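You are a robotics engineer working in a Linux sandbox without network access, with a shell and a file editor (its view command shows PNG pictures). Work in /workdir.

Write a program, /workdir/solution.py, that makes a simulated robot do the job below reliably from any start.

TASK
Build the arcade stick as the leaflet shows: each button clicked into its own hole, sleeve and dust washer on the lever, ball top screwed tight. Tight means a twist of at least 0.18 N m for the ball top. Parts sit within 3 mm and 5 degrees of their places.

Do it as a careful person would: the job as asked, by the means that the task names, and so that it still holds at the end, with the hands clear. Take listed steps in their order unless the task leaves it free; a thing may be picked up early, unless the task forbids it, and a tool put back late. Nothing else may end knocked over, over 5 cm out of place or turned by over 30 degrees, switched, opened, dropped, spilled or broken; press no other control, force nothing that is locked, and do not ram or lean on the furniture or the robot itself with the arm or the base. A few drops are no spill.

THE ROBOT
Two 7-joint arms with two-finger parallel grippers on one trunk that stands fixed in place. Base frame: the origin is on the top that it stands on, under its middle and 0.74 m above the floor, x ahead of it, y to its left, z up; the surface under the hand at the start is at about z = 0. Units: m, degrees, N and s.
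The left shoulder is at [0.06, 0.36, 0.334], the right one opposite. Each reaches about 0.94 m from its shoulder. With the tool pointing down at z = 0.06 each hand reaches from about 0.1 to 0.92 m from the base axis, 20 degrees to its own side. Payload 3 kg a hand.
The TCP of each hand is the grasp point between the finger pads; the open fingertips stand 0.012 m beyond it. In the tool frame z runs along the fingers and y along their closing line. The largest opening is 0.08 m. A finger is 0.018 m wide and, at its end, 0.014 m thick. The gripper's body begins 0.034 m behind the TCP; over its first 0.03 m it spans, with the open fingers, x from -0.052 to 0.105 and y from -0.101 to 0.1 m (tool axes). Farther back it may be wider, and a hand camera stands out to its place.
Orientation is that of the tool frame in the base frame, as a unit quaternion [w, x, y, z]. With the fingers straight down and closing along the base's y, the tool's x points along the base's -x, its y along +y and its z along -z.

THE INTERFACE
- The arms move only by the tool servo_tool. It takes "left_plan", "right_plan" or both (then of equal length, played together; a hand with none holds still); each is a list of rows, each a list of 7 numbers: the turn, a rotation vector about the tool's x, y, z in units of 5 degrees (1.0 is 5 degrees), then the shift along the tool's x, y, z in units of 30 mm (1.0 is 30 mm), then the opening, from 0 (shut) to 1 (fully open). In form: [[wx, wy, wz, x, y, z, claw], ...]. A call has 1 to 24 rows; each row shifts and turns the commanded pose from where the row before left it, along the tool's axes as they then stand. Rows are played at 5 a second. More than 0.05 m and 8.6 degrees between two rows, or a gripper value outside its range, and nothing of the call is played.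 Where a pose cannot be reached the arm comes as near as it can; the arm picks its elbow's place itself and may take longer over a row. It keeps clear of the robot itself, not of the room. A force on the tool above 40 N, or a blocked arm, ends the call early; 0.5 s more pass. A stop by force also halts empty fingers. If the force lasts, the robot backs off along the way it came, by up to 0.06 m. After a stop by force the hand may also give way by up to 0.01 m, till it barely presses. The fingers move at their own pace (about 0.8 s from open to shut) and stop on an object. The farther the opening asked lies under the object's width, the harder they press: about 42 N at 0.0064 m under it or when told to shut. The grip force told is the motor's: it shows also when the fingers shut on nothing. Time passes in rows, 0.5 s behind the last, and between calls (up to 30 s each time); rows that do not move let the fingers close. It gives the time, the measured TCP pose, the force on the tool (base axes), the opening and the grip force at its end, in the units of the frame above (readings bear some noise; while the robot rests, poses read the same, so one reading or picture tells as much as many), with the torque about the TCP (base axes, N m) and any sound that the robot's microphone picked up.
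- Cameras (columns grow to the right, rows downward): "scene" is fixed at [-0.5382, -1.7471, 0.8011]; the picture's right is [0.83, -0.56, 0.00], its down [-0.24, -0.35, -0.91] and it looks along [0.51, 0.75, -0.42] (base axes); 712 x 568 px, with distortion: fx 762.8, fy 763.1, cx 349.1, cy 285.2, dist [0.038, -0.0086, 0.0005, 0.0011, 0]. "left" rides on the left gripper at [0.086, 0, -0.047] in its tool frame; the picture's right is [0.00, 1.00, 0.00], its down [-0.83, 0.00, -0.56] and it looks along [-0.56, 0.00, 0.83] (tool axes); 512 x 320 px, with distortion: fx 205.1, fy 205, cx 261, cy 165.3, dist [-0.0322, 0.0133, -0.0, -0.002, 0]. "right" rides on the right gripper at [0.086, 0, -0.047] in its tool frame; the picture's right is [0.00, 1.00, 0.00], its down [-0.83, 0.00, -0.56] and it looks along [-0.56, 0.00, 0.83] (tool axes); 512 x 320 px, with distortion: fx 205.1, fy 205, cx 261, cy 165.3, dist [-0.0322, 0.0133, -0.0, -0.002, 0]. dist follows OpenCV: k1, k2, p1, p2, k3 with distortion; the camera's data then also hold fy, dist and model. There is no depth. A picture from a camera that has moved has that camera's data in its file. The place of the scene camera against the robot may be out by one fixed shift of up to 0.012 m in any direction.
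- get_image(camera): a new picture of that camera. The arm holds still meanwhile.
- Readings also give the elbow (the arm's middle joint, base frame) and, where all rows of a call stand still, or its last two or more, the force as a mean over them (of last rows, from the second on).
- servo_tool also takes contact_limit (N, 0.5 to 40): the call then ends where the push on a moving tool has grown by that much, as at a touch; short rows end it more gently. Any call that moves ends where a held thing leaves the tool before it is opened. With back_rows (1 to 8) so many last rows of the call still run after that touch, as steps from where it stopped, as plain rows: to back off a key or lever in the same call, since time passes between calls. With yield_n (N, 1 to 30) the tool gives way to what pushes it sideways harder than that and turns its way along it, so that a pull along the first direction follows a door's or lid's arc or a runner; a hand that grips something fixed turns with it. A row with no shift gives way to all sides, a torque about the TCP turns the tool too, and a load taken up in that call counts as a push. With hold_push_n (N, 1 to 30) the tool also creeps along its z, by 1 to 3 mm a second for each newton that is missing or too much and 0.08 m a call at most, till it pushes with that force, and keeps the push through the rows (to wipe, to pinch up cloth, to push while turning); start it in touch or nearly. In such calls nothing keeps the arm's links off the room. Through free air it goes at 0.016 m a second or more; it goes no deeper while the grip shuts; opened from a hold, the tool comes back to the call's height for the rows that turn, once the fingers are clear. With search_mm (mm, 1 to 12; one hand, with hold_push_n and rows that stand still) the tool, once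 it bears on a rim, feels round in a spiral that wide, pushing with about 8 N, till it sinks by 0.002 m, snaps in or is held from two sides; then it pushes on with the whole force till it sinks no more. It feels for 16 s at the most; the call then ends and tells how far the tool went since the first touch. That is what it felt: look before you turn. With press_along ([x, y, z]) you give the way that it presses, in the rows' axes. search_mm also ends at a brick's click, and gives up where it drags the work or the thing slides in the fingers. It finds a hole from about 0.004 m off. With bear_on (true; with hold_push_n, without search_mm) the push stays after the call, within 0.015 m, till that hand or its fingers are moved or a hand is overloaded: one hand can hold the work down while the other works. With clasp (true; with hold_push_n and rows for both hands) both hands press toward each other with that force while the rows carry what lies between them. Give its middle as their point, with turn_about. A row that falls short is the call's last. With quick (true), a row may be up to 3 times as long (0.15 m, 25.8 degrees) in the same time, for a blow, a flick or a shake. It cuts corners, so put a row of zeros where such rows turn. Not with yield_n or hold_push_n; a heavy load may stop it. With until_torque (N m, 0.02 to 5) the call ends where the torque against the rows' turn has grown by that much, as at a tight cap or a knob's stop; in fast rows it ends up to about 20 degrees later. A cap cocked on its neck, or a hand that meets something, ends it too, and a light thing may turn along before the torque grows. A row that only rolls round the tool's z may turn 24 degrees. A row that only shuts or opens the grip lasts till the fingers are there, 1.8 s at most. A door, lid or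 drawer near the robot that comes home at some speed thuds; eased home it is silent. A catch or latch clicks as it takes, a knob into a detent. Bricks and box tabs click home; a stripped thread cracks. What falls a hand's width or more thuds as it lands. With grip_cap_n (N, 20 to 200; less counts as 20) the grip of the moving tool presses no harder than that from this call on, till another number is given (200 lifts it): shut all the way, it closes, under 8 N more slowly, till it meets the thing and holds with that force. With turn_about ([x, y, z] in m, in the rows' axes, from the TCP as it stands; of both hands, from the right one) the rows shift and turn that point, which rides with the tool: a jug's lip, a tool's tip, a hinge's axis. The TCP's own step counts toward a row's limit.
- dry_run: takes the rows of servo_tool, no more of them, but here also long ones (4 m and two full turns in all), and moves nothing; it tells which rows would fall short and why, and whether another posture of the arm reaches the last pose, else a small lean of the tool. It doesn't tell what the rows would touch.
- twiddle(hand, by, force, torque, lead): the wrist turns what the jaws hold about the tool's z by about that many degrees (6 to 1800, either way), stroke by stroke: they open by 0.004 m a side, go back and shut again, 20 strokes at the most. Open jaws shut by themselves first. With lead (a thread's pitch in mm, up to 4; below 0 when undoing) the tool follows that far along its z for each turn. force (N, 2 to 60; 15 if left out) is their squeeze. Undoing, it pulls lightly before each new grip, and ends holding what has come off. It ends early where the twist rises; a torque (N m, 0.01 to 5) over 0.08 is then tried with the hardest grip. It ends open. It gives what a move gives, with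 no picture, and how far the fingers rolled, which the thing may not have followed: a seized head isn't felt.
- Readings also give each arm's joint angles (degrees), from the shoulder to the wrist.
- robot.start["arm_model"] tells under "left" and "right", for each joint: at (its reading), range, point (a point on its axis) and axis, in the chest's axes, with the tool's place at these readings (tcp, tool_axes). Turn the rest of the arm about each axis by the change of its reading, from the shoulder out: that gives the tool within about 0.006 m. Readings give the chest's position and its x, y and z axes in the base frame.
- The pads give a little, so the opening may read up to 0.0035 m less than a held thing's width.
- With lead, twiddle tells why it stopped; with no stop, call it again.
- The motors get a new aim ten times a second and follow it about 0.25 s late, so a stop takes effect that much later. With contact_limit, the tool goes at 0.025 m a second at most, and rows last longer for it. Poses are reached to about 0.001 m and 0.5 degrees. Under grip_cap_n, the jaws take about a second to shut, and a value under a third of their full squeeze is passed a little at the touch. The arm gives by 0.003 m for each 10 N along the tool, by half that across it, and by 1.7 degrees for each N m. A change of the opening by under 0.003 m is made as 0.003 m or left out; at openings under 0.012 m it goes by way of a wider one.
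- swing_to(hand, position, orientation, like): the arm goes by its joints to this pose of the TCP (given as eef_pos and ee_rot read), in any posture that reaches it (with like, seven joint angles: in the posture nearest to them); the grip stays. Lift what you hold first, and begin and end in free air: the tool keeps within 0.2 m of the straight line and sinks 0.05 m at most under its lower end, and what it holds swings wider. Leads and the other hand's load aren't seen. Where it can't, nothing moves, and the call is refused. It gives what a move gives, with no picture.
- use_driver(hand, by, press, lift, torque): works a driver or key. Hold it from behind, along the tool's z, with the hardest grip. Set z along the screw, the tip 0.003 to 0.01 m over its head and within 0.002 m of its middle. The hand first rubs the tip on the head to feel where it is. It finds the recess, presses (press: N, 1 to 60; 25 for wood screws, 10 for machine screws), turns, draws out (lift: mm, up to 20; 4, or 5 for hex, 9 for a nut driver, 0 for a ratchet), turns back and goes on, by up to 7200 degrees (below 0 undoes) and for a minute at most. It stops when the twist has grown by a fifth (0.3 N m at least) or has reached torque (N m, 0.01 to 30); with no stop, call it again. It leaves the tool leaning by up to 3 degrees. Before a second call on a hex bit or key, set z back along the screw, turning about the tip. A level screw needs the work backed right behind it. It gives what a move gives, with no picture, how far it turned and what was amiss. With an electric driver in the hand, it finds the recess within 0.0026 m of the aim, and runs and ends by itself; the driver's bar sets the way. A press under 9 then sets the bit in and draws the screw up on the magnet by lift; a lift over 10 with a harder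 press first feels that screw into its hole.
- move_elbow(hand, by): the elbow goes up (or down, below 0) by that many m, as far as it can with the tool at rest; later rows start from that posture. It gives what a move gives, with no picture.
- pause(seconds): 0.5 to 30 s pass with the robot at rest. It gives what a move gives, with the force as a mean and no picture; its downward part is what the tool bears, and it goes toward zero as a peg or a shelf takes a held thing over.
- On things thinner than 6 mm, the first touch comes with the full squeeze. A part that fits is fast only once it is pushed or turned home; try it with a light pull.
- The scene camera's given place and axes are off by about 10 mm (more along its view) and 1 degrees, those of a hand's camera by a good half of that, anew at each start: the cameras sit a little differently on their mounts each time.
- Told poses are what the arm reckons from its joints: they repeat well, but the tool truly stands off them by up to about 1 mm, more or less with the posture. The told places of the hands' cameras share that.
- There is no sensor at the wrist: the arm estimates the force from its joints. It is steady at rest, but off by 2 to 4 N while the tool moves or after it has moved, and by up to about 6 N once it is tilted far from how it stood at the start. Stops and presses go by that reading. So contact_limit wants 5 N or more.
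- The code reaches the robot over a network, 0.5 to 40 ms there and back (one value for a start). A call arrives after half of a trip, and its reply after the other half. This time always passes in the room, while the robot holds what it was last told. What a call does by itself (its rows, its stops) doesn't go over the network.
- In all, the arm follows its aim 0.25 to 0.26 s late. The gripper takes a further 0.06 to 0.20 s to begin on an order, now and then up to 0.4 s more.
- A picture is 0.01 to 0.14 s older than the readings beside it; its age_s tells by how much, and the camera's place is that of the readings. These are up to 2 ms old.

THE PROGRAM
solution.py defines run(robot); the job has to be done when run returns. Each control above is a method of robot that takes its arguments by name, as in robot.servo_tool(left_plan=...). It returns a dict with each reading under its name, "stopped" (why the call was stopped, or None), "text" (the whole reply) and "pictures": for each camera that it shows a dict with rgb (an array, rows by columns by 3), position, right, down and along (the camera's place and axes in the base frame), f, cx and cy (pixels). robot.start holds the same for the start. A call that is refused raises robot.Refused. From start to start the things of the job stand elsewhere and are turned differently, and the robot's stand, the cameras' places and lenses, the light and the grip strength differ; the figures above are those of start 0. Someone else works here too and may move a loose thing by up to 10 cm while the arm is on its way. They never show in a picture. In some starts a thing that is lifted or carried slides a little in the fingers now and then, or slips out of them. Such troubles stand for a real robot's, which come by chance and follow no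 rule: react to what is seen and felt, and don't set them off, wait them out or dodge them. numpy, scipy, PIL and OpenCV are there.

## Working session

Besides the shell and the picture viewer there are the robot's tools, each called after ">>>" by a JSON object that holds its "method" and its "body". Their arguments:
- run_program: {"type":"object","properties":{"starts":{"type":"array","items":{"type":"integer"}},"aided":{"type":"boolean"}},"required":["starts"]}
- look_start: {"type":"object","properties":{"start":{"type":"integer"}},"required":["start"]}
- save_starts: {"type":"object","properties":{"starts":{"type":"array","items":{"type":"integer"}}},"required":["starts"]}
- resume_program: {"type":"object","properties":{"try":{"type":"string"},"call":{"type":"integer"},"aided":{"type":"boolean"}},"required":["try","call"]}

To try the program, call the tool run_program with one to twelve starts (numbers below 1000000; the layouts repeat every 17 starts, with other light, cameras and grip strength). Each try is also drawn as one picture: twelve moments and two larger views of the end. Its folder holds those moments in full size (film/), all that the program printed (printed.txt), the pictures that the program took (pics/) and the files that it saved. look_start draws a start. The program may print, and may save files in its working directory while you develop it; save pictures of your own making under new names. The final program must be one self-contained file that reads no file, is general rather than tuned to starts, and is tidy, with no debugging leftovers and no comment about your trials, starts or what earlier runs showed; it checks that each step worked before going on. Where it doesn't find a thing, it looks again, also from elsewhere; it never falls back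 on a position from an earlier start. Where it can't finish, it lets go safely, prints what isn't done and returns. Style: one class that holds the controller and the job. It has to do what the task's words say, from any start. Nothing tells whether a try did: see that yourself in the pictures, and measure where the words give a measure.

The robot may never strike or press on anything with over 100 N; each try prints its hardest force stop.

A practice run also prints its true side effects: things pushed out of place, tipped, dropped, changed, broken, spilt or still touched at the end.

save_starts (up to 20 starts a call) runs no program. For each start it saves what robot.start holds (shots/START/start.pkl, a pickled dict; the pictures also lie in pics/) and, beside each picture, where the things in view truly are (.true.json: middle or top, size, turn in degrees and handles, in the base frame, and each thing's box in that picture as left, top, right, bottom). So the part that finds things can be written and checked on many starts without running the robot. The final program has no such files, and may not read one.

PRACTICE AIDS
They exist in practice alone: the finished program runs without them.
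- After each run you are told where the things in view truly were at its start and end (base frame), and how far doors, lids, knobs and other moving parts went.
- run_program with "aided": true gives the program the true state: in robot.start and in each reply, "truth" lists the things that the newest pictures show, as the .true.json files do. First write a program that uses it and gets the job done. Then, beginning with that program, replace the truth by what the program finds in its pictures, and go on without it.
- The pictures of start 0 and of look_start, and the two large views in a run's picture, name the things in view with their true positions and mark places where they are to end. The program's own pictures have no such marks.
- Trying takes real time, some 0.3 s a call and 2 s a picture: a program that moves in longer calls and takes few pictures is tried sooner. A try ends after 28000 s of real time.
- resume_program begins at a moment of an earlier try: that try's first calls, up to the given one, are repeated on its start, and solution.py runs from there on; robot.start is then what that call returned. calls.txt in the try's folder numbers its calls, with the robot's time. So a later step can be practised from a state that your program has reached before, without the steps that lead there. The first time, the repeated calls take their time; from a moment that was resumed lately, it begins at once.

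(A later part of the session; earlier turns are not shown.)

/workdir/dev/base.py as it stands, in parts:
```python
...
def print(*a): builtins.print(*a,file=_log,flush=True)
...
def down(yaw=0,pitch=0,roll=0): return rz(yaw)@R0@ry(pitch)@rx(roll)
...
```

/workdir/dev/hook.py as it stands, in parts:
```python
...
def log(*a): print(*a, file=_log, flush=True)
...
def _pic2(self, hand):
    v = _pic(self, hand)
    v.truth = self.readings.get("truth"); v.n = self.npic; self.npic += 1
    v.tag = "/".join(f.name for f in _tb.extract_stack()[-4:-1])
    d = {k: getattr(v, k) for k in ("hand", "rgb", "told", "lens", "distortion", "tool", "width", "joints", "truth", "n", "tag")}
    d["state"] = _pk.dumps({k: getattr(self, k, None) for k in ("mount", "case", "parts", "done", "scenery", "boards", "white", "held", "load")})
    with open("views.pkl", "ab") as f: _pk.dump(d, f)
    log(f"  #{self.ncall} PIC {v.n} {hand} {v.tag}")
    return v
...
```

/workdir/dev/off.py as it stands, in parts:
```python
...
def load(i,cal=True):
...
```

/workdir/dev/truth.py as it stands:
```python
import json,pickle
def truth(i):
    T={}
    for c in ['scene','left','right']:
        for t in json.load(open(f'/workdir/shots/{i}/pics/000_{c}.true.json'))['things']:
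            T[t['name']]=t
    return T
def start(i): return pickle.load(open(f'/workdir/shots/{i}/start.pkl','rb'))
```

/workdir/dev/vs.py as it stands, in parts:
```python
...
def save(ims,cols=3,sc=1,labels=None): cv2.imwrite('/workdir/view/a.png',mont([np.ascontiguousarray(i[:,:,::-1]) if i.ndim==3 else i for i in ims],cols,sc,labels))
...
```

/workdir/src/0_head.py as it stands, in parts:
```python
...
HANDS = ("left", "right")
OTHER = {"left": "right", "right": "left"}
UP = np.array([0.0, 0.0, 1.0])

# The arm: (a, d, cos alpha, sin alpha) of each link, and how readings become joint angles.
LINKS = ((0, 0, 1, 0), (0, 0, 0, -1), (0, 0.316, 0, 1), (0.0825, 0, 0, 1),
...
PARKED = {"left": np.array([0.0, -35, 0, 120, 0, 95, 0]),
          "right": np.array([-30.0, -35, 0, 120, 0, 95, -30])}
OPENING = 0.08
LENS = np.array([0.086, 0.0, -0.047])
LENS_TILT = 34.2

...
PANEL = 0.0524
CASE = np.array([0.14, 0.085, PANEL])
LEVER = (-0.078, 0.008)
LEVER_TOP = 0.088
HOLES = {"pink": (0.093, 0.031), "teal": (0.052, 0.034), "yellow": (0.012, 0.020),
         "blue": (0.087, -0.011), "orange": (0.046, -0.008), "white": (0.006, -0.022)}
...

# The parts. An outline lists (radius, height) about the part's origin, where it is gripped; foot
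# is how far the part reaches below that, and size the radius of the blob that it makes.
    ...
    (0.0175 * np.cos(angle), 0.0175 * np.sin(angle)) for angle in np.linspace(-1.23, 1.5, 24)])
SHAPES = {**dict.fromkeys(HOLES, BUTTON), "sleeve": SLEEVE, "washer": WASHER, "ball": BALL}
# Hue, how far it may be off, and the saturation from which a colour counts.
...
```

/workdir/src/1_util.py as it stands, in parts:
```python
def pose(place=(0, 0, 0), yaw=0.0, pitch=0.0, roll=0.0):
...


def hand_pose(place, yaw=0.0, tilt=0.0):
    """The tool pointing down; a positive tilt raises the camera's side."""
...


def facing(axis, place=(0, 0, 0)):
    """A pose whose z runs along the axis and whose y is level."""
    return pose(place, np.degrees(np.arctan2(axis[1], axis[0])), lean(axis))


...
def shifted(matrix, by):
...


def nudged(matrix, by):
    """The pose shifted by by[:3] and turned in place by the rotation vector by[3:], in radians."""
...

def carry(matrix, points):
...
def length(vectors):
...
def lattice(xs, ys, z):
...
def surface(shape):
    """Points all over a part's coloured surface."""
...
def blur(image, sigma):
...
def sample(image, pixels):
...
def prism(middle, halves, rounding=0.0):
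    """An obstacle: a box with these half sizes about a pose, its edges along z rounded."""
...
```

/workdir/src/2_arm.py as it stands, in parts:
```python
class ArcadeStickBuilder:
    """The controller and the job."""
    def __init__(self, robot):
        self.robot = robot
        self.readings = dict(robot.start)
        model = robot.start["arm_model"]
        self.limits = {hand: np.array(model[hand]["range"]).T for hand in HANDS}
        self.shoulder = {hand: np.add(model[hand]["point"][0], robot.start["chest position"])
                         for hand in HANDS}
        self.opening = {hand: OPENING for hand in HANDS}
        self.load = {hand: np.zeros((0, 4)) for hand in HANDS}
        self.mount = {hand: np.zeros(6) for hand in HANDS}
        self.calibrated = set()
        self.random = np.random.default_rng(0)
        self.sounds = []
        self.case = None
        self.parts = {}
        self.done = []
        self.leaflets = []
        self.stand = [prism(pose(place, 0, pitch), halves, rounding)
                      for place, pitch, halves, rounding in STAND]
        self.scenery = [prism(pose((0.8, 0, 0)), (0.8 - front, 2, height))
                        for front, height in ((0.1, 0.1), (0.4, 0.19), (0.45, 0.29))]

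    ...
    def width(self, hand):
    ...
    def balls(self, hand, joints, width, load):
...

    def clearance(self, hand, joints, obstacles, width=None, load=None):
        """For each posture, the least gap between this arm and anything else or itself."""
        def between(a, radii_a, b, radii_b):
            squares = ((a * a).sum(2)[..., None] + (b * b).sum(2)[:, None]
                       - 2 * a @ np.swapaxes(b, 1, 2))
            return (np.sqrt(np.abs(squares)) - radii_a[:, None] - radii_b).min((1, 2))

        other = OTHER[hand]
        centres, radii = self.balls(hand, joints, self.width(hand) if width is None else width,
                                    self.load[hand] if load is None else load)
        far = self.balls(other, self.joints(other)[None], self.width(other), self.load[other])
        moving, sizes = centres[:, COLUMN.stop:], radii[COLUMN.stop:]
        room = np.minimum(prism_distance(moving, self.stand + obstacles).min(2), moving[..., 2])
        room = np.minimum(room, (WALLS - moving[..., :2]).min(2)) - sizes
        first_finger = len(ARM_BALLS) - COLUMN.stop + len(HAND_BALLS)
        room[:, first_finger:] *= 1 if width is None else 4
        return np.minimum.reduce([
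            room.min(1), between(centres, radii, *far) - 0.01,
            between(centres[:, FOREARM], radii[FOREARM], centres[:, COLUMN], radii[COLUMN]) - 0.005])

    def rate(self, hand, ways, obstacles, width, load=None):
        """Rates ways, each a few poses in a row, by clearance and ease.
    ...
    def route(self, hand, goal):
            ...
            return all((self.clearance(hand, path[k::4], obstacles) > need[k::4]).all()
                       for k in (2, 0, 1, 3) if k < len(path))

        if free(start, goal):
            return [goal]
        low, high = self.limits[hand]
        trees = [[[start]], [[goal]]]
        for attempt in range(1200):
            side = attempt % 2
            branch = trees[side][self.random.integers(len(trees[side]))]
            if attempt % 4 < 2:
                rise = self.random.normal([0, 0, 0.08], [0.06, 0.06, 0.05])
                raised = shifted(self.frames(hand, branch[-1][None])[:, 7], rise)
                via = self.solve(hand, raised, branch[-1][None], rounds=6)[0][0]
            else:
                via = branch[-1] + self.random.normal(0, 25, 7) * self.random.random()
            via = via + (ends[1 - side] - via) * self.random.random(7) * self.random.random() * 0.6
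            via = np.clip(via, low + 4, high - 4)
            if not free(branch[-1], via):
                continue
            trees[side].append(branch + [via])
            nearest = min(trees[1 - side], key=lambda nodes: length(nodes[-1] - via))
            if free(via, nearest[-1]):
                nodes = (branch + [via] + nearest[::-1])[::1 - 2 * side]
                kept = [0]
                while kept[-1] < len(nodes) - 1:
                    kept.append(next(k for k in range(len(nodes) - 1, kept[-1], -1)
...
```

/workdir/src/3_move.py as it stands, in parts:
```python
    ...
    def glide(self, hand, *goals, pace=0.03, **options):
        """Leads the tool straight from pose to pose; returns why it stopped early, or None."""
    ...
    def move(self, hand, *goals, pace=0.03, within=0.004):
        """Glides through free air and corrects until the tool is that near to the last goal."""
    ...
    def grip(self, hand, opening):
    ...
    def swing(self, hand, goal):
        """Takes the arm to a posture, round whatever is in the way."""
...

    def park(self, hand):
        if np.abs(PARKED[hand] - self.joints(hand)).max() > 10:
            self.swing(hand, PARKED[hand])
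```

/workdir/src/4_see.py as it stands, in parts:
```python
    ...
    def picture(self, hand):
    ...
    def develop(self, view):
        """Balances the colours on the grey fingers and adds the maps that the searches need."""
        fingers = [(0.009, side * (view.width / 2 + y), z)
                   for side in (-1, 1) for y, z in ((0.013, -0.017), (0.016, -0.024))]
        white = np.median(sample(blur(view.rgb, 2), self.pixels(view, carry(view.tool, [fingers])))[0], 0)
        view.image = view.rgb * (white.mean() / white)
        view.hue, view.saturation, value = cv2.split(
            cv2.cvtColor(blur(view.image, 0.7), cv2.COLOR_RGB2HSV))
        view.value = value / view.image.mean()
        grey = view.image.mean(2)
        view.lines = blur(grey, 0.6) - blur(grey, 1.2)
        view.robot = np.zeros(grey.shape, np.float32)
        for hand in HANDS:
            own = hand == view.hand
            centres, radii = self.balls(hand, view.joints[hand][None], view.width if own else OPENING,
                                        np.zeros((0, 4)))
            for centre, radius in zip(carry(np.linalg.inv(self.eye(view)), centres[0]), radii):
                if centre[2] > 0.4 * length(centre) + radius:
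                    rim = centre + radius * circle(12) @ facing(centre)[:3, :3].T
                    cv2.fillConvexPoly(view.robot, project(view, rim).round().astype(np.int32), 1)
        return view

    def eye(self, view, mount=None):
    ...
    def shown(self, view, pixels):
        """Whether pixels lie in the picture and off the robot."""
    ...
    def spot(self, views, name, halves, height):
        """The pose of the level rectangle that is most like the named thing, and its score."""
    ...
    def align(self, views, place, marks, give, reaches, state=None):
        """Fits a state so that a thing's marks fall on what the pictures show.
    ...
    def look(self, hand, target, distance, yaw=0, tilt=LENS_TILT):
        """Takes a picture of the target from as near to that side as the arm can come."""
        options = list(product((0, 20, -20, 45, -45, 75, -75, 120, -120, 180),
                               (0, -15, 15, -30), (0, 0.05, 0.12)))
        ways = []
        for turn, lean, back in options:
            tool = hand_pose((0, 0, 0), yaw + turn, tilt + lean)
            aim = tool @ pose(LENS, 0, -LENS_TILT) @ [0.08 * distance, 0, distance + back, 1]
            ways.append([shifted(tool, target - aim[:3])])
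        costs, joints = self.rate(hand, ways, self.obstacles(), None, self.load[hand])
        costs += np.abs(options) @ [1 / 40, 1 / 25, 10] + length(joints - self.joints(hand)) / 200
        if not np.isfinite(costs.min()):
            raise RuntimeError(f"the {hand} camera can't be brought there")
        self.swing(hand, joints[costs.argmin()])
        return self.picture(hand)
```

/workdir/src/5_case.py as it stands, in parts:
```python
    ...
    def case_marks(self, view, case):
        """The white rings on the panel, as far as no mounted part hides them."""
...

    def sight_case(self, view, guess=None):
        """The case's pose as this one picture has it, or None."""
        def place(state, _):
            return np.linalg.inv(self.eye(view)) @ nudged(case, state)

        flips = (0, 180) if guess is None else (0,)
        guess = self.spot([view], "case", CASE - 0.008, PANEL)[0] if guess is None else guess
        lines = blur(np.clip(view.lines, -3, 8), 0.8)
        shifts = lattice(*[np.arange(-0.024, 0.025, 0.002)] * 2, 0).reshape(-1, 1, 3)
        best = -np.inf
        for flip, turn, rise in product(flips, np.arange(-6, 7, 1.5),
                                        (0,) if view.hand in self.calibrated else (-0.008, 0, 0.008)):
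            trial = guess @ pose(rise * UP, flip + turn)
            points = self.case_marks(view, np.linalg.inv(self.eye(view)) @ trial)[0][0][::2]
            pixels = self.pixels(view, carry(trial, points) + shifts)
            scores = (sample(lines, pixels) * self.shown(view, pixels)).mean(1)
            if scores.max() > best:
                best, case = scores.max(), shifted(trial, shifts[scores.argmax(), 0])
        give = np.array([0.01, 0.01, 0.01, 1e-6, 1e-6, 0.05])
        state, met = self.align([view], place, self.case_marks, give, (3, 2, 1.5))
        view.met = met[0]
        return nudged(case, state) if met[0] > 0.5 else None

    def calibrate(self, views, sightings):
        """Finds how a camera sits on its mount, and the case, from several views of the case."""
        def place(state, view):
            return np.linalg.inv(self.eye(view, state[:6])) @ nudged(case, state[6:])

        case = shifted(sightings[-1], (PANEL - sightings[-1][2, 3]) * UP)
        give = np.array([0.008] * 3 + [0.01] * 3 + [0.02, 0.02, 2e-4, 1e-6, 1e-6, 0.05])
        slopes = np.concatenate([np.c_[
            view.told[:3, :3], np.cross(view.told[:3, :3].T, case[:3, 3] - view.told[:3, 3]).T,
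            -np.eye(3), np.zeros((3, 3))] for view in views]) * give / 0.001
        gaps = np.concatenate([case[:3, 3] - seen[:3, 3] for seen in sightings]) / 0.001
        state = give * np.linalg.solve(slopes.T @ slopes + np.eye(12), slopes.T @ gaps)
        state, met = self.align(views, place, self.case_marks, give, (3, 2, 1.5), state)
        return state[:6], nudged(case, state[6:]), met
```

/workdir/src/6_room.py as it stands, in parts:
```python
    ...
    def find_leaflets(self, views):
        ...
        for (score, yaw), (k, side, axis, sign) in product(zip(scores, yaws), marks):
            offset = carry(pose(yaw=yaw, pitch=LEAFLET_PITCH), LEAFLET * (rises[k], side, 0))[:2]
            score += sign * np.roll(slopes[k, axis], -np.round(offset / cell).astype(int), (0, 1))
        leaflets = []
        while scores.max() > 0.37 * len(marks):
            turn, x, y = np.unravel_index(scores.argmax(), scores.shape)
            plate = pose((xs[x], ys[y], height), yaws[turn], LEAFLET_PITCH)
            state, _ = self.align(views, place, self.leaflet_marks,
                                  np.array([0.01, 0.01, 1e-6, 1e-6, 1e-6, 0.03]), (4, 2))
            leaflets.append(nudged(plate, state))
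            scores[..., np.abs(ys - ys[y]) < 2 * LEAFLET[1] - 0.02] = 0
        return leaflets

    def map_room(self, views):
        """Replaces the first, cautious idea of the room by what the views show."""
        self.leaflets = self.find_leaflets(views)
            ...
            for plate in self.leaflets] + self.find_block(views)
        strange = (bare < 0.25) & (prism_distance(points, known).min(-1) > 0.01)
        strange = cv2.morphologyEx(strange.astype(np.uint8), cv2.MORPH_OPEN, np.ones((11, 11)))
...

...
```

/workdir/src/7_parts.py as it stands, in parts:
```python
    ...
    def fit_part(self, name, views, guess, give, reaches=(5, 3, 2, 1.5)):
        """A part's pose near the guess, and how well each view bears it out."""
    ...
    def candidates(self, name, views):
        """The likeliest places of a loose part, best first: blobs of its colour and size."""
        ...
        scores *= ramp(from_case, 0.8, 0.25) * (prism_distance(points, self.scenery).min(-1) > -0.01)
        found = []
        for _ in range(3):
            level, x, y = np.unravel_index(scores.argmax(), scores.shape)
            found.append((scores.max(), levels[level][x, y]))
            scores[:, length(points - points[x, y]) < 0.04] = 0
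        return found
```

```bash
cd /workdir/dev && cat > t_tmp.py <<'E'
from off import *
ims=[];lab=[]
for r in ('006','008'):
    S=pickle.load(open(f'/workdir/runs/{r}_start2/shots.pkl','rb'))
    print([ (k,s.get('tag')) for k,s in enumerate(S)], list(S[0]))
    for k,s in enumerate(S):
        if (r,k) in [('006',1),('006',2),('006',5),('006',11),('008',1),('008',2),('008',4),('008',6),('008',8),('008',9),('008',11),('008',13)]:
            ims.append(s['rgb'][40:300,110:410]); lab.append(f"{r} {k} {s.get('tag')}")
save(ims,4,1.5,lab)
E
python3 t_tmp.py
```

```text
[(0, 'pre'), (1, 'at'), (2, 'shut'), (3, 'held'), (4, 'btn'), (5, 'btn'), (6, 'over'), (7, 'in'), (8, 'rel'), (9, 'pressed'), (10, 'lever'), (11, 'lever')] ['position', 'right', 'down', 'along', 'f', 'cx', 'cy', 'fy', 'dist', 'model', 'age_s', 'rgb', 'tag', 'cam', 'truth', 'p', 'R', 'w', 'q']
[(0, 'pre'), (1, 'shut'), (2, 'over'), (3, 'on'), (4, 'rel'), (5, 'pre'), (6, 'shut'), (7, 'over'), (8, 'on'), (9, 'rel'), (10, 'pre'), (11, 'shut'), (12, 'over'), (13, 'on'), (14, 's'), (15, 't'), (16, 'p'), (17, 'p'), (18, 'tw'), (19, 'tw'), (20, 'tw'), (21, 'end')] ['position', 'right', 'down', 'along', 'f', 'cx', 'cy', 'fy', 'dist', 'model', 'age_s', 'rgb', 'tag', 'cam', 'truth', 'p', 'R', 'w', 'q']
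```

View /workdir/view/a.png

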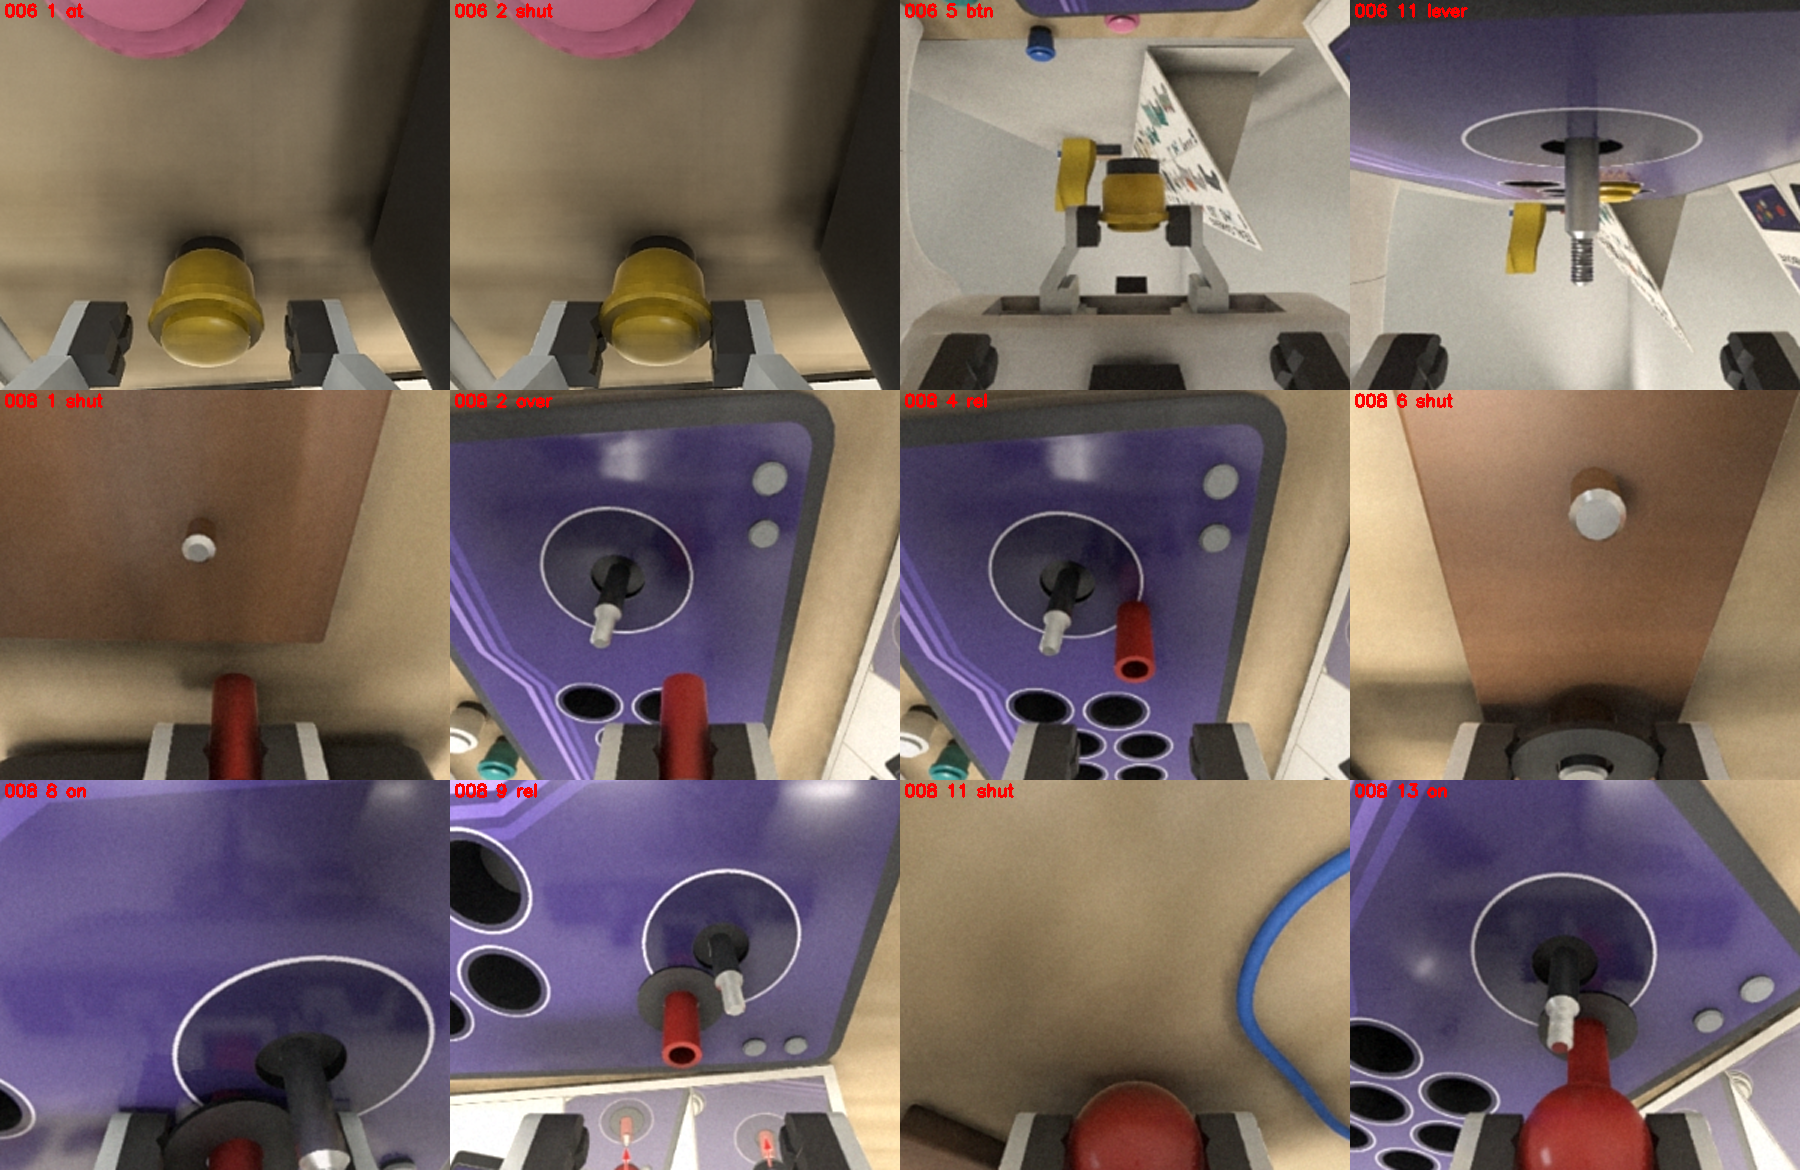

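```bash
cd /workdir && python3 - <<'E'
import re
def sub(f,a,b,n=1):
    s=open(f).read(); assert a in s,(f,a); open(f,'w').write(s.replace(a,b,n))
sub('src/2_arm.py','''        self.calibrated = set()
''','''        self.white = {}
''')
sub('src/2_arm.py','''        self.done = []
        self.leaflets = []
''','''        self.hints = {}
        self.held = None
        self.tried = []
        self.done = []
        self.leaflets = []
        self.block = []
        self.bare = np.zeros((0, 3))
''')
sub('src/2_arm.py','between(centres, radii, *far) - 0.01,','between(centres, radii, *far) - 0.025,')
sub('src/2_arm.py','''            side = attempt % 2
            branch = trees[side][self.random.integers(len(trees[side]))]
            if attempt % 4 < 2:
                rise = self.random.normal([0, 0, 0.08], [0.06, 0.06, 0.05])
''','''            side, scatter = attempt % 2, min(attempt // 8 / 4, 1)
            branch = trees[side][self.random.integers(len(trees[side])) if scatter else -1]
            if attempt % 4 < 2 or scatter < 1:
                rise = self.random.normal(0.045 * (1 + scatter) * UP, 0.06 * scatter)
''')
sub('src/2_arm.py','''            via = via + (ends[1 - side] - via) * self.random.random(7) * self.random.random() * 0.6
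            via = np.clip(via, low + 4, high - 4)
''','''            pull = 0.6 * scatter * self.random.random() * self.random.random(7)
            via = np.clip(via + pull * (ends[1 - side] - via), low + 2, high - 2)
''')
sub('src/2_arm.py','''    def clearance(self, hand''','''    def obstacles(self, but=None):
        things = self.scenery + self.block
        if self.case is not None:
            foot = shifted(self.case, -PANEL * UP)
            things += [prism(foot, CASE, 0.012),
                       prism(foot @ pose((*LEVER, 0)), (0.005, 0.005, LEVER_TOP), 0.005)]
        for name in self.parts.keys() - {but}:
            shape = SHAPES[name]
            part = self.seat(name) if name in self.done else self.parts[name]
            things += [prism(part @ pose((low + high) / 2 * UP), (radius, radius, (high - low) / 2), radius)
                       for radius, low, high in shape.drums]
        return things

    def clearance(self, hand''')
sub('src/4_see.py','''        fingers = [(0.009, side * (view.width / 2 + y), z)
                   for side in (-1, 1) for y, z in ((0.013, -0.017), (0.016, -0.024))]
        white = np.median(sample(blur(view.rgb, 2), self.pixels(view, carry(view.tool, [fingers])))[0], 0)
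''','''        fingers = [(0.009, side * (view.width / 2 + y), z)
                   for side in (-1, 1) for y, z in ((0.013, -0.017), (0.016, -0.024))]
        greys = sample(blur(view.rgb, 2), self.pixels(view, carry(view.tool, [fingers])))[0]
        white = self.white.setdefault(view.hand, np.median(greys, 0))
''')
sub('src/4_see.py','''        ways = []
        for turn, lean, back in options:
            tool = hand_pose((0, 0, 0), yaw + turn, tilt + lean)''','''        self.park(OTHER[hand])
        ways = []
        for turn, nod, back in options:
            tool = hand_pose((0, 0, 0), yaw + turn, tilt + nod)''')
s=open('src/5_case.py').read()
a=s.index('    def sight_case'); b=s.index('    def calibrate')
s=s[:a]+'''    def fit_case(self, view, guess, give, reaches):
        """The case's pose near the guess, or None if the picture doesn't bear it out."""
        state, met = self.align(
            [view], lambda state, _: np.linalg.inv(self.eye(view)) @ nudged(guess, state),
            self.case_marks, give * np.array([1, 1, 1, FIXED, FIXED, 5]), reaches)
        return nudged(guess, state) if met[0] > 0.5 else None

    def sight_case(self, view):
        """The case's pose as this one picture has it, or None."""
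        guess = self.spot([view], "case", CASE - 0.008, PANEL)[0]
        lines = blur(np.clip(view.lines, -3, 8), 0.8)
        shifts = lattice(*[np.arange(-0.024, 0.025, 0.002)] * 2, 0).reshape(-1, 1, 3)
        best = -np.inf
        for flip, turn, rise in product((0, 180), np.arange(-6, 7, 1.5), (-0.008, 0, 0.008)):
            trial = guess @ pose(rise * UP, flip + turn)
            points = self.case_marks(view, np.linalg.inv(self.eye(view)) @ trial)[0][0][::2]
            pixels = self.pixels(view, carry(trial, points) + shifts)
            scores = (sample(lines, pixels) * self.shown(view, pixels)).mean(1)
            if scores.max() > best:
                best, case = scores.max(), shifted(trial, shifts[scores.argmax(), 0])
        return self.fit_case(view, case, 0.01, (3, 2, 1.5))

'''+s[b:]
s=s.replace('1e-6','FIXED')
open('src/5_case.py','w').write(s)
sub('src/6_room.py','1e-6, 1e-6, 1e-6','FIXED, FIXED, FIXED')
sub('src/0_head.py','UP = np.array([0.0, 0.0, 1.0])\n','UP = np.array([0.0, 0.0, 1.0])\nFIXED = 1e-6\n')
s=open('src/0_head.py').read()
a=s.index('# The parts.'); b=s.index('SHAPES =')
s=s[:a]+'''# The parts, about their origins. outline: (radius, height) of the coloured surface. drums: (radius,
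# from, to) of cylinders that cover it. foot: how far it reaches down. size: the radius of the blob
# that it makes. hold: the height at which it is gripped. seat: its height over the panel once in
# place. entry: how far over the seat it meets the case or the lever. drop: where it is let go.
BUTTON = SimpleNamespace(
    outline=((0.013, -0.0198), (0.0147, -0.016), (0.0147, -0.0018), (0.01675, -0.0018),
             (0.01675, 0.0012), (0.0123, 0.0017), (0.0123, 0.0055), (0.008, 0.0068), (0, 0.0072)),
    drums=((0.01675, -0.0258, 0.0017), (0.0123, 0, 0.0072)),
    radius=0.01675, foot=0.0258, size=0.017, hold=0, seat=0.0016, entry=0.024, drop=0.009)
SLEEVE = SimpleNamespace(
    outline=((0.00675, -0.015), (0.00675, 0.015)), drums=((0.00675, -0.015, 0.015),),
    radius=0.00675, foot=0.015, size=0.009, hold=0.009, seat=0.007, entry=0.044, drop=0.015)
WASHER = SimpleNamespace(
    outline=((0.019, -0.001), (0.019, 0.001)), drums=((0.019, -0.001, 0.001),),
    radius=0.019, foot=0.001, size=0.018, hold=0, seat=0.001, entry=0.036, drop=0.012)
BALL = SimpleNamespace(
    outline=[(0.0175 * np.cos(a), 0.0175 * np.sin(a)) for a in np.linspace(-1.23, 1.5, 24)],
    drums=((0.0175, -0.0175, 0.0175),),
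    radius=0.0175, foot=0.0165, size=0.0175, hold=0, seat=0.041, entry=0.012, drop=0.01)
'''+s[b:]
s=s.replace("outline=((0.013, -0.0198),","outline=((0.012, -0.0258), (0.012, -0.0198), (0.013, -0.0198),")
s=s.replace("OPENING = 0.08\n","OPENING = 0.08\nGROOVE, FINGERTIP = 0.004, 0.012\n")
open('src/0_head.py','w').write(s)
sub('src/6_room.py','''        strange = (bare < 0.25)''','''        self.bare = points[::6, ::6][cv2.erode(bare, np.ones((13, 13)))[::6, ::6] > 0.7]
        strange = (bare < 0.25)''')
E
cat > src/8_survey.py <<'E'
    # Looking round

    def find_case(self):
        """Looks for the case from above, first where it was last seen."""
        places = [(0.33, y, 0) for y in (-0.3, 0.05, -0.6, 0.35, -0.15)]
        if self.case is not None:
            places.insert(0, self.case[:3, 3])
        for place in places:
            hand = self.hand_for(place)
            case = self.sight_case(self.look(hand, place, 0.28 if place[2] else 0.5, 0, 30))
            if case is not None:
                self.case = shifted(case, (PANEL - case[2, 3]) * UP)
                return
        raise RuntimeError("the case can't be found")

    def sweep(self, hand):
        """Wide views of the table on this hand's side of the case."""
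        side = 1 if hand == "left" else -1
        y = self.case[1, 3] + 0.2 * side
        return [self.look(hand, (x, y, 0), distance, yaw * side, tilt) for x, distance, yaw, tilt
                in ((0.25, 0.42, 0, 34), (0.48, 0.5, 0, 10), (0.48, 0.48, -90, 34))]

    def tour(self, hand):
        """Calibrates a hand's camera on the case; returns the wide views taken on the way."""
        for _ in range(4):
            wide = self.sweep(hand)
            near = [self.look(hand, self.case[:3, 3], 0.26, yaw, tilt)
                    for yaw, tilt in ((-70, 10), (0, 30), (70, 10), (0, -5))]
            sightings = [(view, self.sight_case(view)) for view in wide + near]
            sightings = [(view, case) for view, case in sightings if case is not None]
            if len(sightings) >= 4:
                mount, case, met = self.calibrate(*zip(*sightings))
                if met.min() > 0.4:
                    self.mount[hand], self.case = mount, case
                    return wide
            self.find_case()
        raise RuntimeError(f"the {hand} camera doesn't show the case plainly")

    def survey(self):
        """Finds the case, how the cameras sit, what is in the way and where the parts are."""
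        for hand in HANDS:
            tool = self.tool(hand)
            self.move(hand, shifted(tool, max(0.4 - tool[2, 3], 0.01) * UP))
        self.find_case()
        views = self.tour("right") + self.tour("left")
        self.map_room(views)
        self.spot_parts(views)

    def spot_parts(self, views):
        """Notes for each loose part where the views suggest that it is."""
        for name in reversed([name for name in SHAPES if name not in self.done]):
            self.hints[name] = self.candidates(name, views)
            self.parts.pop(name, None)
            if self.hints[name]:
                self.parts[name] = self.fit_part(name, views, pose(self.hints[name][0]),
                                                 [0.01] * 3 + [FIXED] * 3, (4, 2, 1.5))[0]

    def hand_for(self, place):
        """The hand that is at ease at a place; one that is already at work is preferred."""
        if self.held is not None:
            return self.held.hand
        return min(HANDS, key=lambda hand: abs(length((place - self.shoulder[hand])[:2]) - 0.45)
                   + 0.1 * self.parked(hand))

    def locate(self, name):
        """Finds a part's pose from close by, searching the table if it isn't where it was."""
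        for _ in range(3):
            known = [self.parts.pop(name)[:3, 3]] if name in self.parts else []
            for place in known + self.hints.pop(name, []):
                hand = self.hand_for(place)
                yaw = bearing(place - self.shoulder[hand]) + self.random.uniform(-20, 20)
                views = [self.look(hand, place, 0.21, yaw + turn, 12) for turn in (-50, 50)]
                part = self.recognise(name, views)
                if part is not None:
                    self.parts[name] = part
                    return
            self.spot_parts(self.sweep("right") + self.sweep("left"))
        raise RuntimeError("it can't be found")

    def recognise(self, name, views):
        for place in self.candidates(name, views):
            part, met = self.fit_part(name, views, pose(place), [0.01] * 3 + [FIXED] * 3, (9, 5, 3, 2, 1.5))
            if met.mean() > 0.5:
                return part
        return None

E
cat > src/9_job.py <<'E'
    # Handling a part

    def seat(self, name):
        """A part's pose in the finished stick."""
        return self.case @ pose((*HOLES.get(name, LEVER), SHAPES[name].seat))

    def choose(self, hand, ways, name, opening, extra=0):
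        """The best of these ways; what lies near an earlier try is shunned."""
        ways = np.array(ways)
        costs, joints = self.rate(hand, ways, self.obstacles(but=name), opening)
        costs += extra + length(joints - self.joints(hand)) / 400
        for tried in self.tried:
            apart = length(((ways[:, -1] - tried.way[-1]) * [1.5, 1.5, 2.5, 60]).reshape(-1, 16))
            costs += 6 * np.exp(-apart ** 2) * (tried.hand == hand)
        best = costs.argmin()
        return SimpleNamespace(hand=hand, cost=costs[best], way=ways[best], joints=joints[best])

    def approach(self, plan):
        """Brings the tool to the start of a plan's way and checks that it can go on from there."""
        if not np.isfinite(plan.cost):
            raise RuntimeError("no arm can get there")
        self.tried.append(plan)
        self.park(OTHER[plan.hand])
        self.swing(plan.hand, plan.joints)

    def grasp_way(self, name, yaw, tilt):
        """The tool's poses from above a loose part down to the grasp."""
        shape, part = SHAPES[name], self.parts[name]
        tool = hand_pose(carry(part, shape.hold * UP), yaw, tilt) @ pose(-GROOVE * UP)
        lifted = shifted(tool, 0.015 * UP)
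        return [lifted @ pose(-0.035 * UP), lifted, tool]

    def insertion(self, hand, name, held):
        """The best plan to bring a part that is held like this to its seat."""
        shape = SHAPES[name]
        ways = [[self.seat(name) @ pose(rise * UP, yaw) @ np.linalg.inv(held)
                 for rise in (shape.entry + 0.02, shape.drop)] for yaw in range(0, 360, 10)]
        if name == "ball":
            ways = [way + [way[-1] @ pose(yaw=turn) for turn in range(25, STROKE + 1, 25)] for way in ways]
        slant = lean(-held[:3, 2])
        extra = slant / 15 if name in HOLES else 0 if slant < 8 else np.inf
        return self.choose(hand, ways, name, 2 * shape.radius + 0.006, extra)

    def detour(self, name):
        """What it costs to set a part down and to take it anew, squarely, with the better hand."""
        square = pose((GROOVE + SHAPES[name].hold) * UP, 0, 180)
        return 4 + min(self.insertion(hand, name, square).cost for hand in HANDS)

    def plan_grasp(self, name, opening):
        best, detour = None, self.detour(name)
        for tilt, hand in product((0, 18, -18, 30, -30, 40, 48, 56), HANDS):
            if best is not None and best.cost < abs(tilt) / 12 + detour - 4:
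                break
            ways = [self.grasp_way(name, yaw, tilt) for yaw in range(0, 360, 10)]
            plan = self.choose(hand, ways, name, opening, abs(tilt) / 30)
            held = np.linalg.inv(plan.way[-1]) @ self.parts[name]
            if np.isfinite(plan.cost):
                plan.cost += min(self.insertion(hand, name, held).cost, detour)
            if best is None or plan.cost < best.cost:
                best = plan
        return best

    def track(self, hand, name, give=0.002):
        """Checks in a new picture that the part is still there; returns how far it seems shifted."""
        part, met = self.fit_part(name, [self.picture(hand)], self.parts[name], [give, give] + [FIXED] * 4)
        if met[0] < 0.35:
            raise RuntimeError("it isn't where it was")
        return (part - self.parts[name])[:3, 3]

    def take(self, name):
        shape = SHAPES[name]
        opening = 2 * shape.radius + 0.016
        plan = self.plan_grasp(name, opening)
        hand = plan.hand
        self.grip(hand, opening)
        self.approach(plan)
        shift = self.track(hand, name)
        self.parts[name] = shifted(self.parts[name], shift)
        above, lifted, grasp = shifted(plan.way, shift)
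        if self.glide(hand, lifted, grasp, pace=0.004, contact_limit=8):
            raise RuntimeError("the fingers met something on their way down")
        self.move(hand, grasp, within=0.0007)
        self.track(hand, name)
        self.grip(hand, 0)
        self.held = SimpleNamespace(hand=hand, part=np.linalg.inv(self.tool(hand)) @ self.parts.pop(name))
        self.held.part[1, 3] = 0
        self.load[hand] = np.array([(*carry(self.held.part, height * UP), shape.radius)
                                    for height in (0, shape.radius - shape.foot)])
        self.picture(hand)
        self.move(hand, lifted, above, pace=0.008)
        self.tried.pop()

    def check_case(self, hand):
        view = self.picture(hand)
        case = self.fit_case(view, self.case, 0.002, (6, 3, 2, 1.5))
        if case is None:
            self.find_case()
            raise RuntimeError("the case isn't where it was")
        self.case = case
        return view

    def insert(self, name):
        hand, shape = self.held.hand, SHAPES[name]
        plan = self.insertion(hand, name, self.held.part)
        self.approach(plan)
        view = self.check_case(hand)
        part = plan.way[0] @ self.held.part
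        seated = shifted(plan.way[0], (self.seat(name) - part)[:3, 3])
        self.move(hand, shifted(seated, (shape.entry + 0.004) * UP), pace=0.006, within=0.0004)
        self.picture(hand)
        stopped = self.glide(hand, shifted(seated, shape.drop * UP), pace=0.0015, contact_limit=6)
        self.picture(hand)
        self.tried.pop()
        return stopped

    def release(self, name):
        hand = self.held.hand
        self.parts[name] = self.tool(hand) @ self.held.part
        self.held, self.load[hand] = None, np.zeros((0, 4))
        self.grip(hand, 2 * SHAPES[name].radius + 0.006)
        self.move(hand, shifted(self.tool(hand), 0.035 * UP), pace=0.01)

    def press(self, hand, name):
        self.check_case(hand)
        self.grip(hand, 0)
        tool = self.tool(hand)
        top = shifted(tool, self.seat(name)[:3, 3] - tool[:3, 3] + (0.0072 + FINGERTIP) * UP)
        self.sounds.clear()
        self.glide(hand, shifted(top, 0.012 * UP), pace=0.004, contact_limit=10)
        self.glide(hand, shifted(top, -0.012 * UP), pace=0.0012, contact_limit=22)
        self.move(hand, tool, pace=0.01)
        self.picture(hand)
E
python3 - <<'E'
def sub(f,a,b,n=1):
    s=open(f).read(); assert a in s,(f,a); open(f,'w').write(s.replace(a,b,n))
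import os; os.chdir('/workdir')
sub('src/3_move.py','''    def park(self, hand):
        if np.abs(PARKED[hand] - self.joints(hand)).max() > 10:
            self.swing(hand, PARKED[hand])
''','''    def parked(self, hand):
        return np.abs(PARKED[hand] - self.joints(hand)).max() < 10

    def park(self, hand):
        if not self.parked(hand):
            self.swing(hand, PARKED[hand])

''')
sub('src/1_util.py','''def facing(''','''def bearing(vector):
    return np.degrees(np.arctan2(vector[1], vector[0]))


def facing(''')
sub('src/1_util.py','np.degrees(np.arctan2(axis[1], axis[0])), lean(axis)','bearing(axis), lean(axis)')
sub('src/0_head.py','GROOVE, FINGERTIP','STROKE = 200\nGROOVE, FINGERTIP')
sub('src/7_parts.py','''        found = []
        for _ in range(3):
            level, x, y = np.unravel_index(scores.argmax(), scores.shape)
            found.append((scores.max(), levels[level][x, y]))
''','''        if name == "sleeve" and "ball" in self.parts:
            scores *= length((points - self.parts["ball"][:3, 3])[..., :2]) > 0.022
        found = []
        while len(found) < 3 and scores.max() > 0.05:
            level, x, y = np.unravel_index(scores.argmax(), scores.shape)
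            found.append(levels[level][x, y])
''')
# plans are rated with the other arm parked
sub('src/2_arm.py','''        far = self.balls(other, self.joints(other)[None], self.width(other), self.load[other])
''','''        posture = self.joints(other) if width is None else PARKED[other]
        far = self.balls(other, posture[None], self.width(other), self.load[other])
''')
E
cat > dev/sub.py <<'E'
import os; os.chdir('/workdir')
def sub(f,a,b,n=1):
    import glob
    f=glob.glob(f'src/{f}*.py')[0] if '/' not in f else f
    s=open(f).read(); assert a in s,(f,a); open(f,'w').write(s.replace(a,b,n))
def method(f,name,new):
    """replace a whole method"""
    import glob,re
    f=glob.glob(f'src/{f}*.py')[0]; s=open(f).read()
    a=s.index(f'    def {name}('); m=re.search(r'\n(    def |    # |def )',s[a+5:]); b=a+5+m.start()+1 if m else len(s)
    open(f,'w').write(s[:a]+(new.strip('\n')+'\n\n' if new else '')+s[b:])
E
cat >> dev/hook.py <<'E'
def _short(n): return {'shaft':'sleeve','dust':'washer','arcade':'case'}.get(n.split()[0],n.split()[0])
def tru(b,name):
    for t in b.readings.get('truth') or []:
        if _short(t['name'])==name and any(k in t['name'] for k in('button','ball','washer','sleeve','case')):
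            return f"TRUE {t['centre']} tilt {t.get('tilt')} yaw {t.get('yaw')} z {t.get('foot_top_z')}"
    return ''
def _wrap(fn,after):
    old=getattr(_B,fn)
    def new(self,*a,**k):
        t=_tm.process_time(); r=old(self,*a,**k); s=after(self,r,*a,**k)
        if s is not None: log(f"{fn} [{_tm.process_time()-t:.1f}s]",*s)
        return r
    setattr(_B,fn,new)
_wrap('fit_part',lambda s,r,n,v,g,*a,**k:(n,len(v),r[0][:3,3],'d',((r[0]-g)[:3,3]*1e3).round(1),'lean %.0f'%lean(r[0][:3,2]),'met',r[1].round(2),tru(s,n)))
_wrap('fit_case',lambda s,r,v,g,gv,*a:None if gv>.005 and r is not None else('NONE',) if r is None else (r[:3,3],'%.2f'%bearing(r[:3,0]),'d',((r-g)[:3,3]*1e3).round(1),tru(s,'case')))
_wrap('calibrate',lambda s,r,*a:(r[0],r[1][:3,3],r[2].round(2)))
_wrap('plan_grasp',lambda s,r,*a:(r.hand,'%.1f'%r.cost,'yaw %.0f tilt %.0f'%(bearing(r.way[-1][:3,1])-90,np.degrees(np.arcsin(r.way[-1][2,0]))),r.joints.round()))
_wrap('route',lambda s,r,*a:(len(r),) if len(r)>1 else None)
E
sed -i 's/"boards", "white", "held", "load")/"leaflets", "block", "bare", "white", "held", "load", "opening", "hints")/; s/v.tag = .*/v.tag = "\/".join(f.name for f in _tb.extract_stack()[:-1] if f.name not in ("new", "look"))[-28:]/' dev/hook.py
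cat > dev/e7.py <<'E'
def run(robot):
    b=ArcadeStickBuilder(robot); t0=_tm.time()
    try:
        b.survey()
        for name in ('pink','sleeve','washer','ball'):
            log('=====',name)
            for k in range(4):
                try:
                    if b.held is None: b.locate(name); b.take(name)
                    h=b.held.hand; b.insert(name); break
                except RuntimeError as e: log('ERR',e)
            if name=='ball': break
            b.release(name)
            if name in HOLES: b.press(h,name)
            b.picture(h); log('END',tru(b,name))
            b.done.append(name)
    except Exception: log(_tb.format_exc()); print('EXC')
    print('real',_tm.time()-t0)
E
dev/build.sh dev/hook.py dev/e7.py
```

```text
1140 solution.py
```

>>> {"method": "run_program", "body": {"starts": [2], "aided": true}}

```text
start 2: the program ran to its end; ended at 230 s after 181 calls; force stops 0; side effects: arcade ball is still touched; picture: runs/014_start2/film.png
truly, at the start (base frame, m): arcade stick case middle [0.35, -0.147, 0.044], turned -87.0 degrees; shaft sleeve middle [0.354, 0.024, 0.015], turned -176.0 degrees; dust washer middle [0.281, 0.086, 0.023], turned 89.0 degrees; orange arcade button middle [0.167, -0.045, 0.017], turned -52.0 degrees; pink arcade button middle [0.344, -0.341, 0.017], turned -83.0 degrees; white arcade button middle [0.2, -0.241, 0.017], turned 173.0 degrees; teal arcade button middle [0.215, -0.295, 0.017], turned 77.0 degrees; blue arcade button middle [0.25, -0.409, 0.017], turned -58.0 degrees; yellow arcade button middle [0.435, -0.336, 0.017], turned 170.0 degrees; ball top middle [0.234, 0.168, 0.017], turned 137.0 degrees; arcade stick leaflet middle [0.606, -0.164, 0.133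], turned -83.0 degrees; gamepad leaflet middle [0.469, -0.66, 0.133], turned -90.0 degrees; peg block middle [0.281, 0.086, 0.014], turned -91.0 degrees; blue plug middle [0.414, 0.209, 0.006], turned 90.0 degrees; blue plug middle [0.414, 0.264, 0.006], turned 90.0 degrees; blue lead middle [0.294, 0.236, 0.003]
truly, at the end (base frame, m): arcade stick case middle [0.35, -0.147, 0.044], turned -87.0 degrees; shaft sleeve middle [0.354, -0.068, 0.063], turned 177.0 degrees; dust washer middle [0.354, -0.069, 0.053], turned 81.0 degrees; orange arcade button middle [0.167, -0.045, 0.017], turned -52.0 degrees; pink arcade button middle [0.386, -0.238, 0.045], turned -49.0 degrees; white arcade button middle [0.2, -0.241, 0.017], turned 173.0 degrees; teal arcade button middle [0.215, -0.295, 0.017], turned 77.0 degrees; blue arcade button middle [0.25, -0.409, 0.017], turned -58.0 degrees; yellow arcade button middle [0.435, -0.336, 0.017], turned 170.0 degrees; ball top middle [0.359, -0.069, 0.109], turned -153.0 degrees; peg block middle [0.281, 0.086, 0.014], turned -91.0 degrees; arcade stick leaflet middle [0.606, -0.164, 0.133], turned -83.0 degrees; blue plug middle [0.414, 0.209, 0.006], turned 90.0 degrees; blue lead middle [0.294, 0.236, 0.003]; blue plug middle [0.414, 0.264, 0.006], turned 90.0 degrees; green plug middle [0.414, 0.321, 0.006], turned 90.0 degrees
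real 259.3104712963104
```

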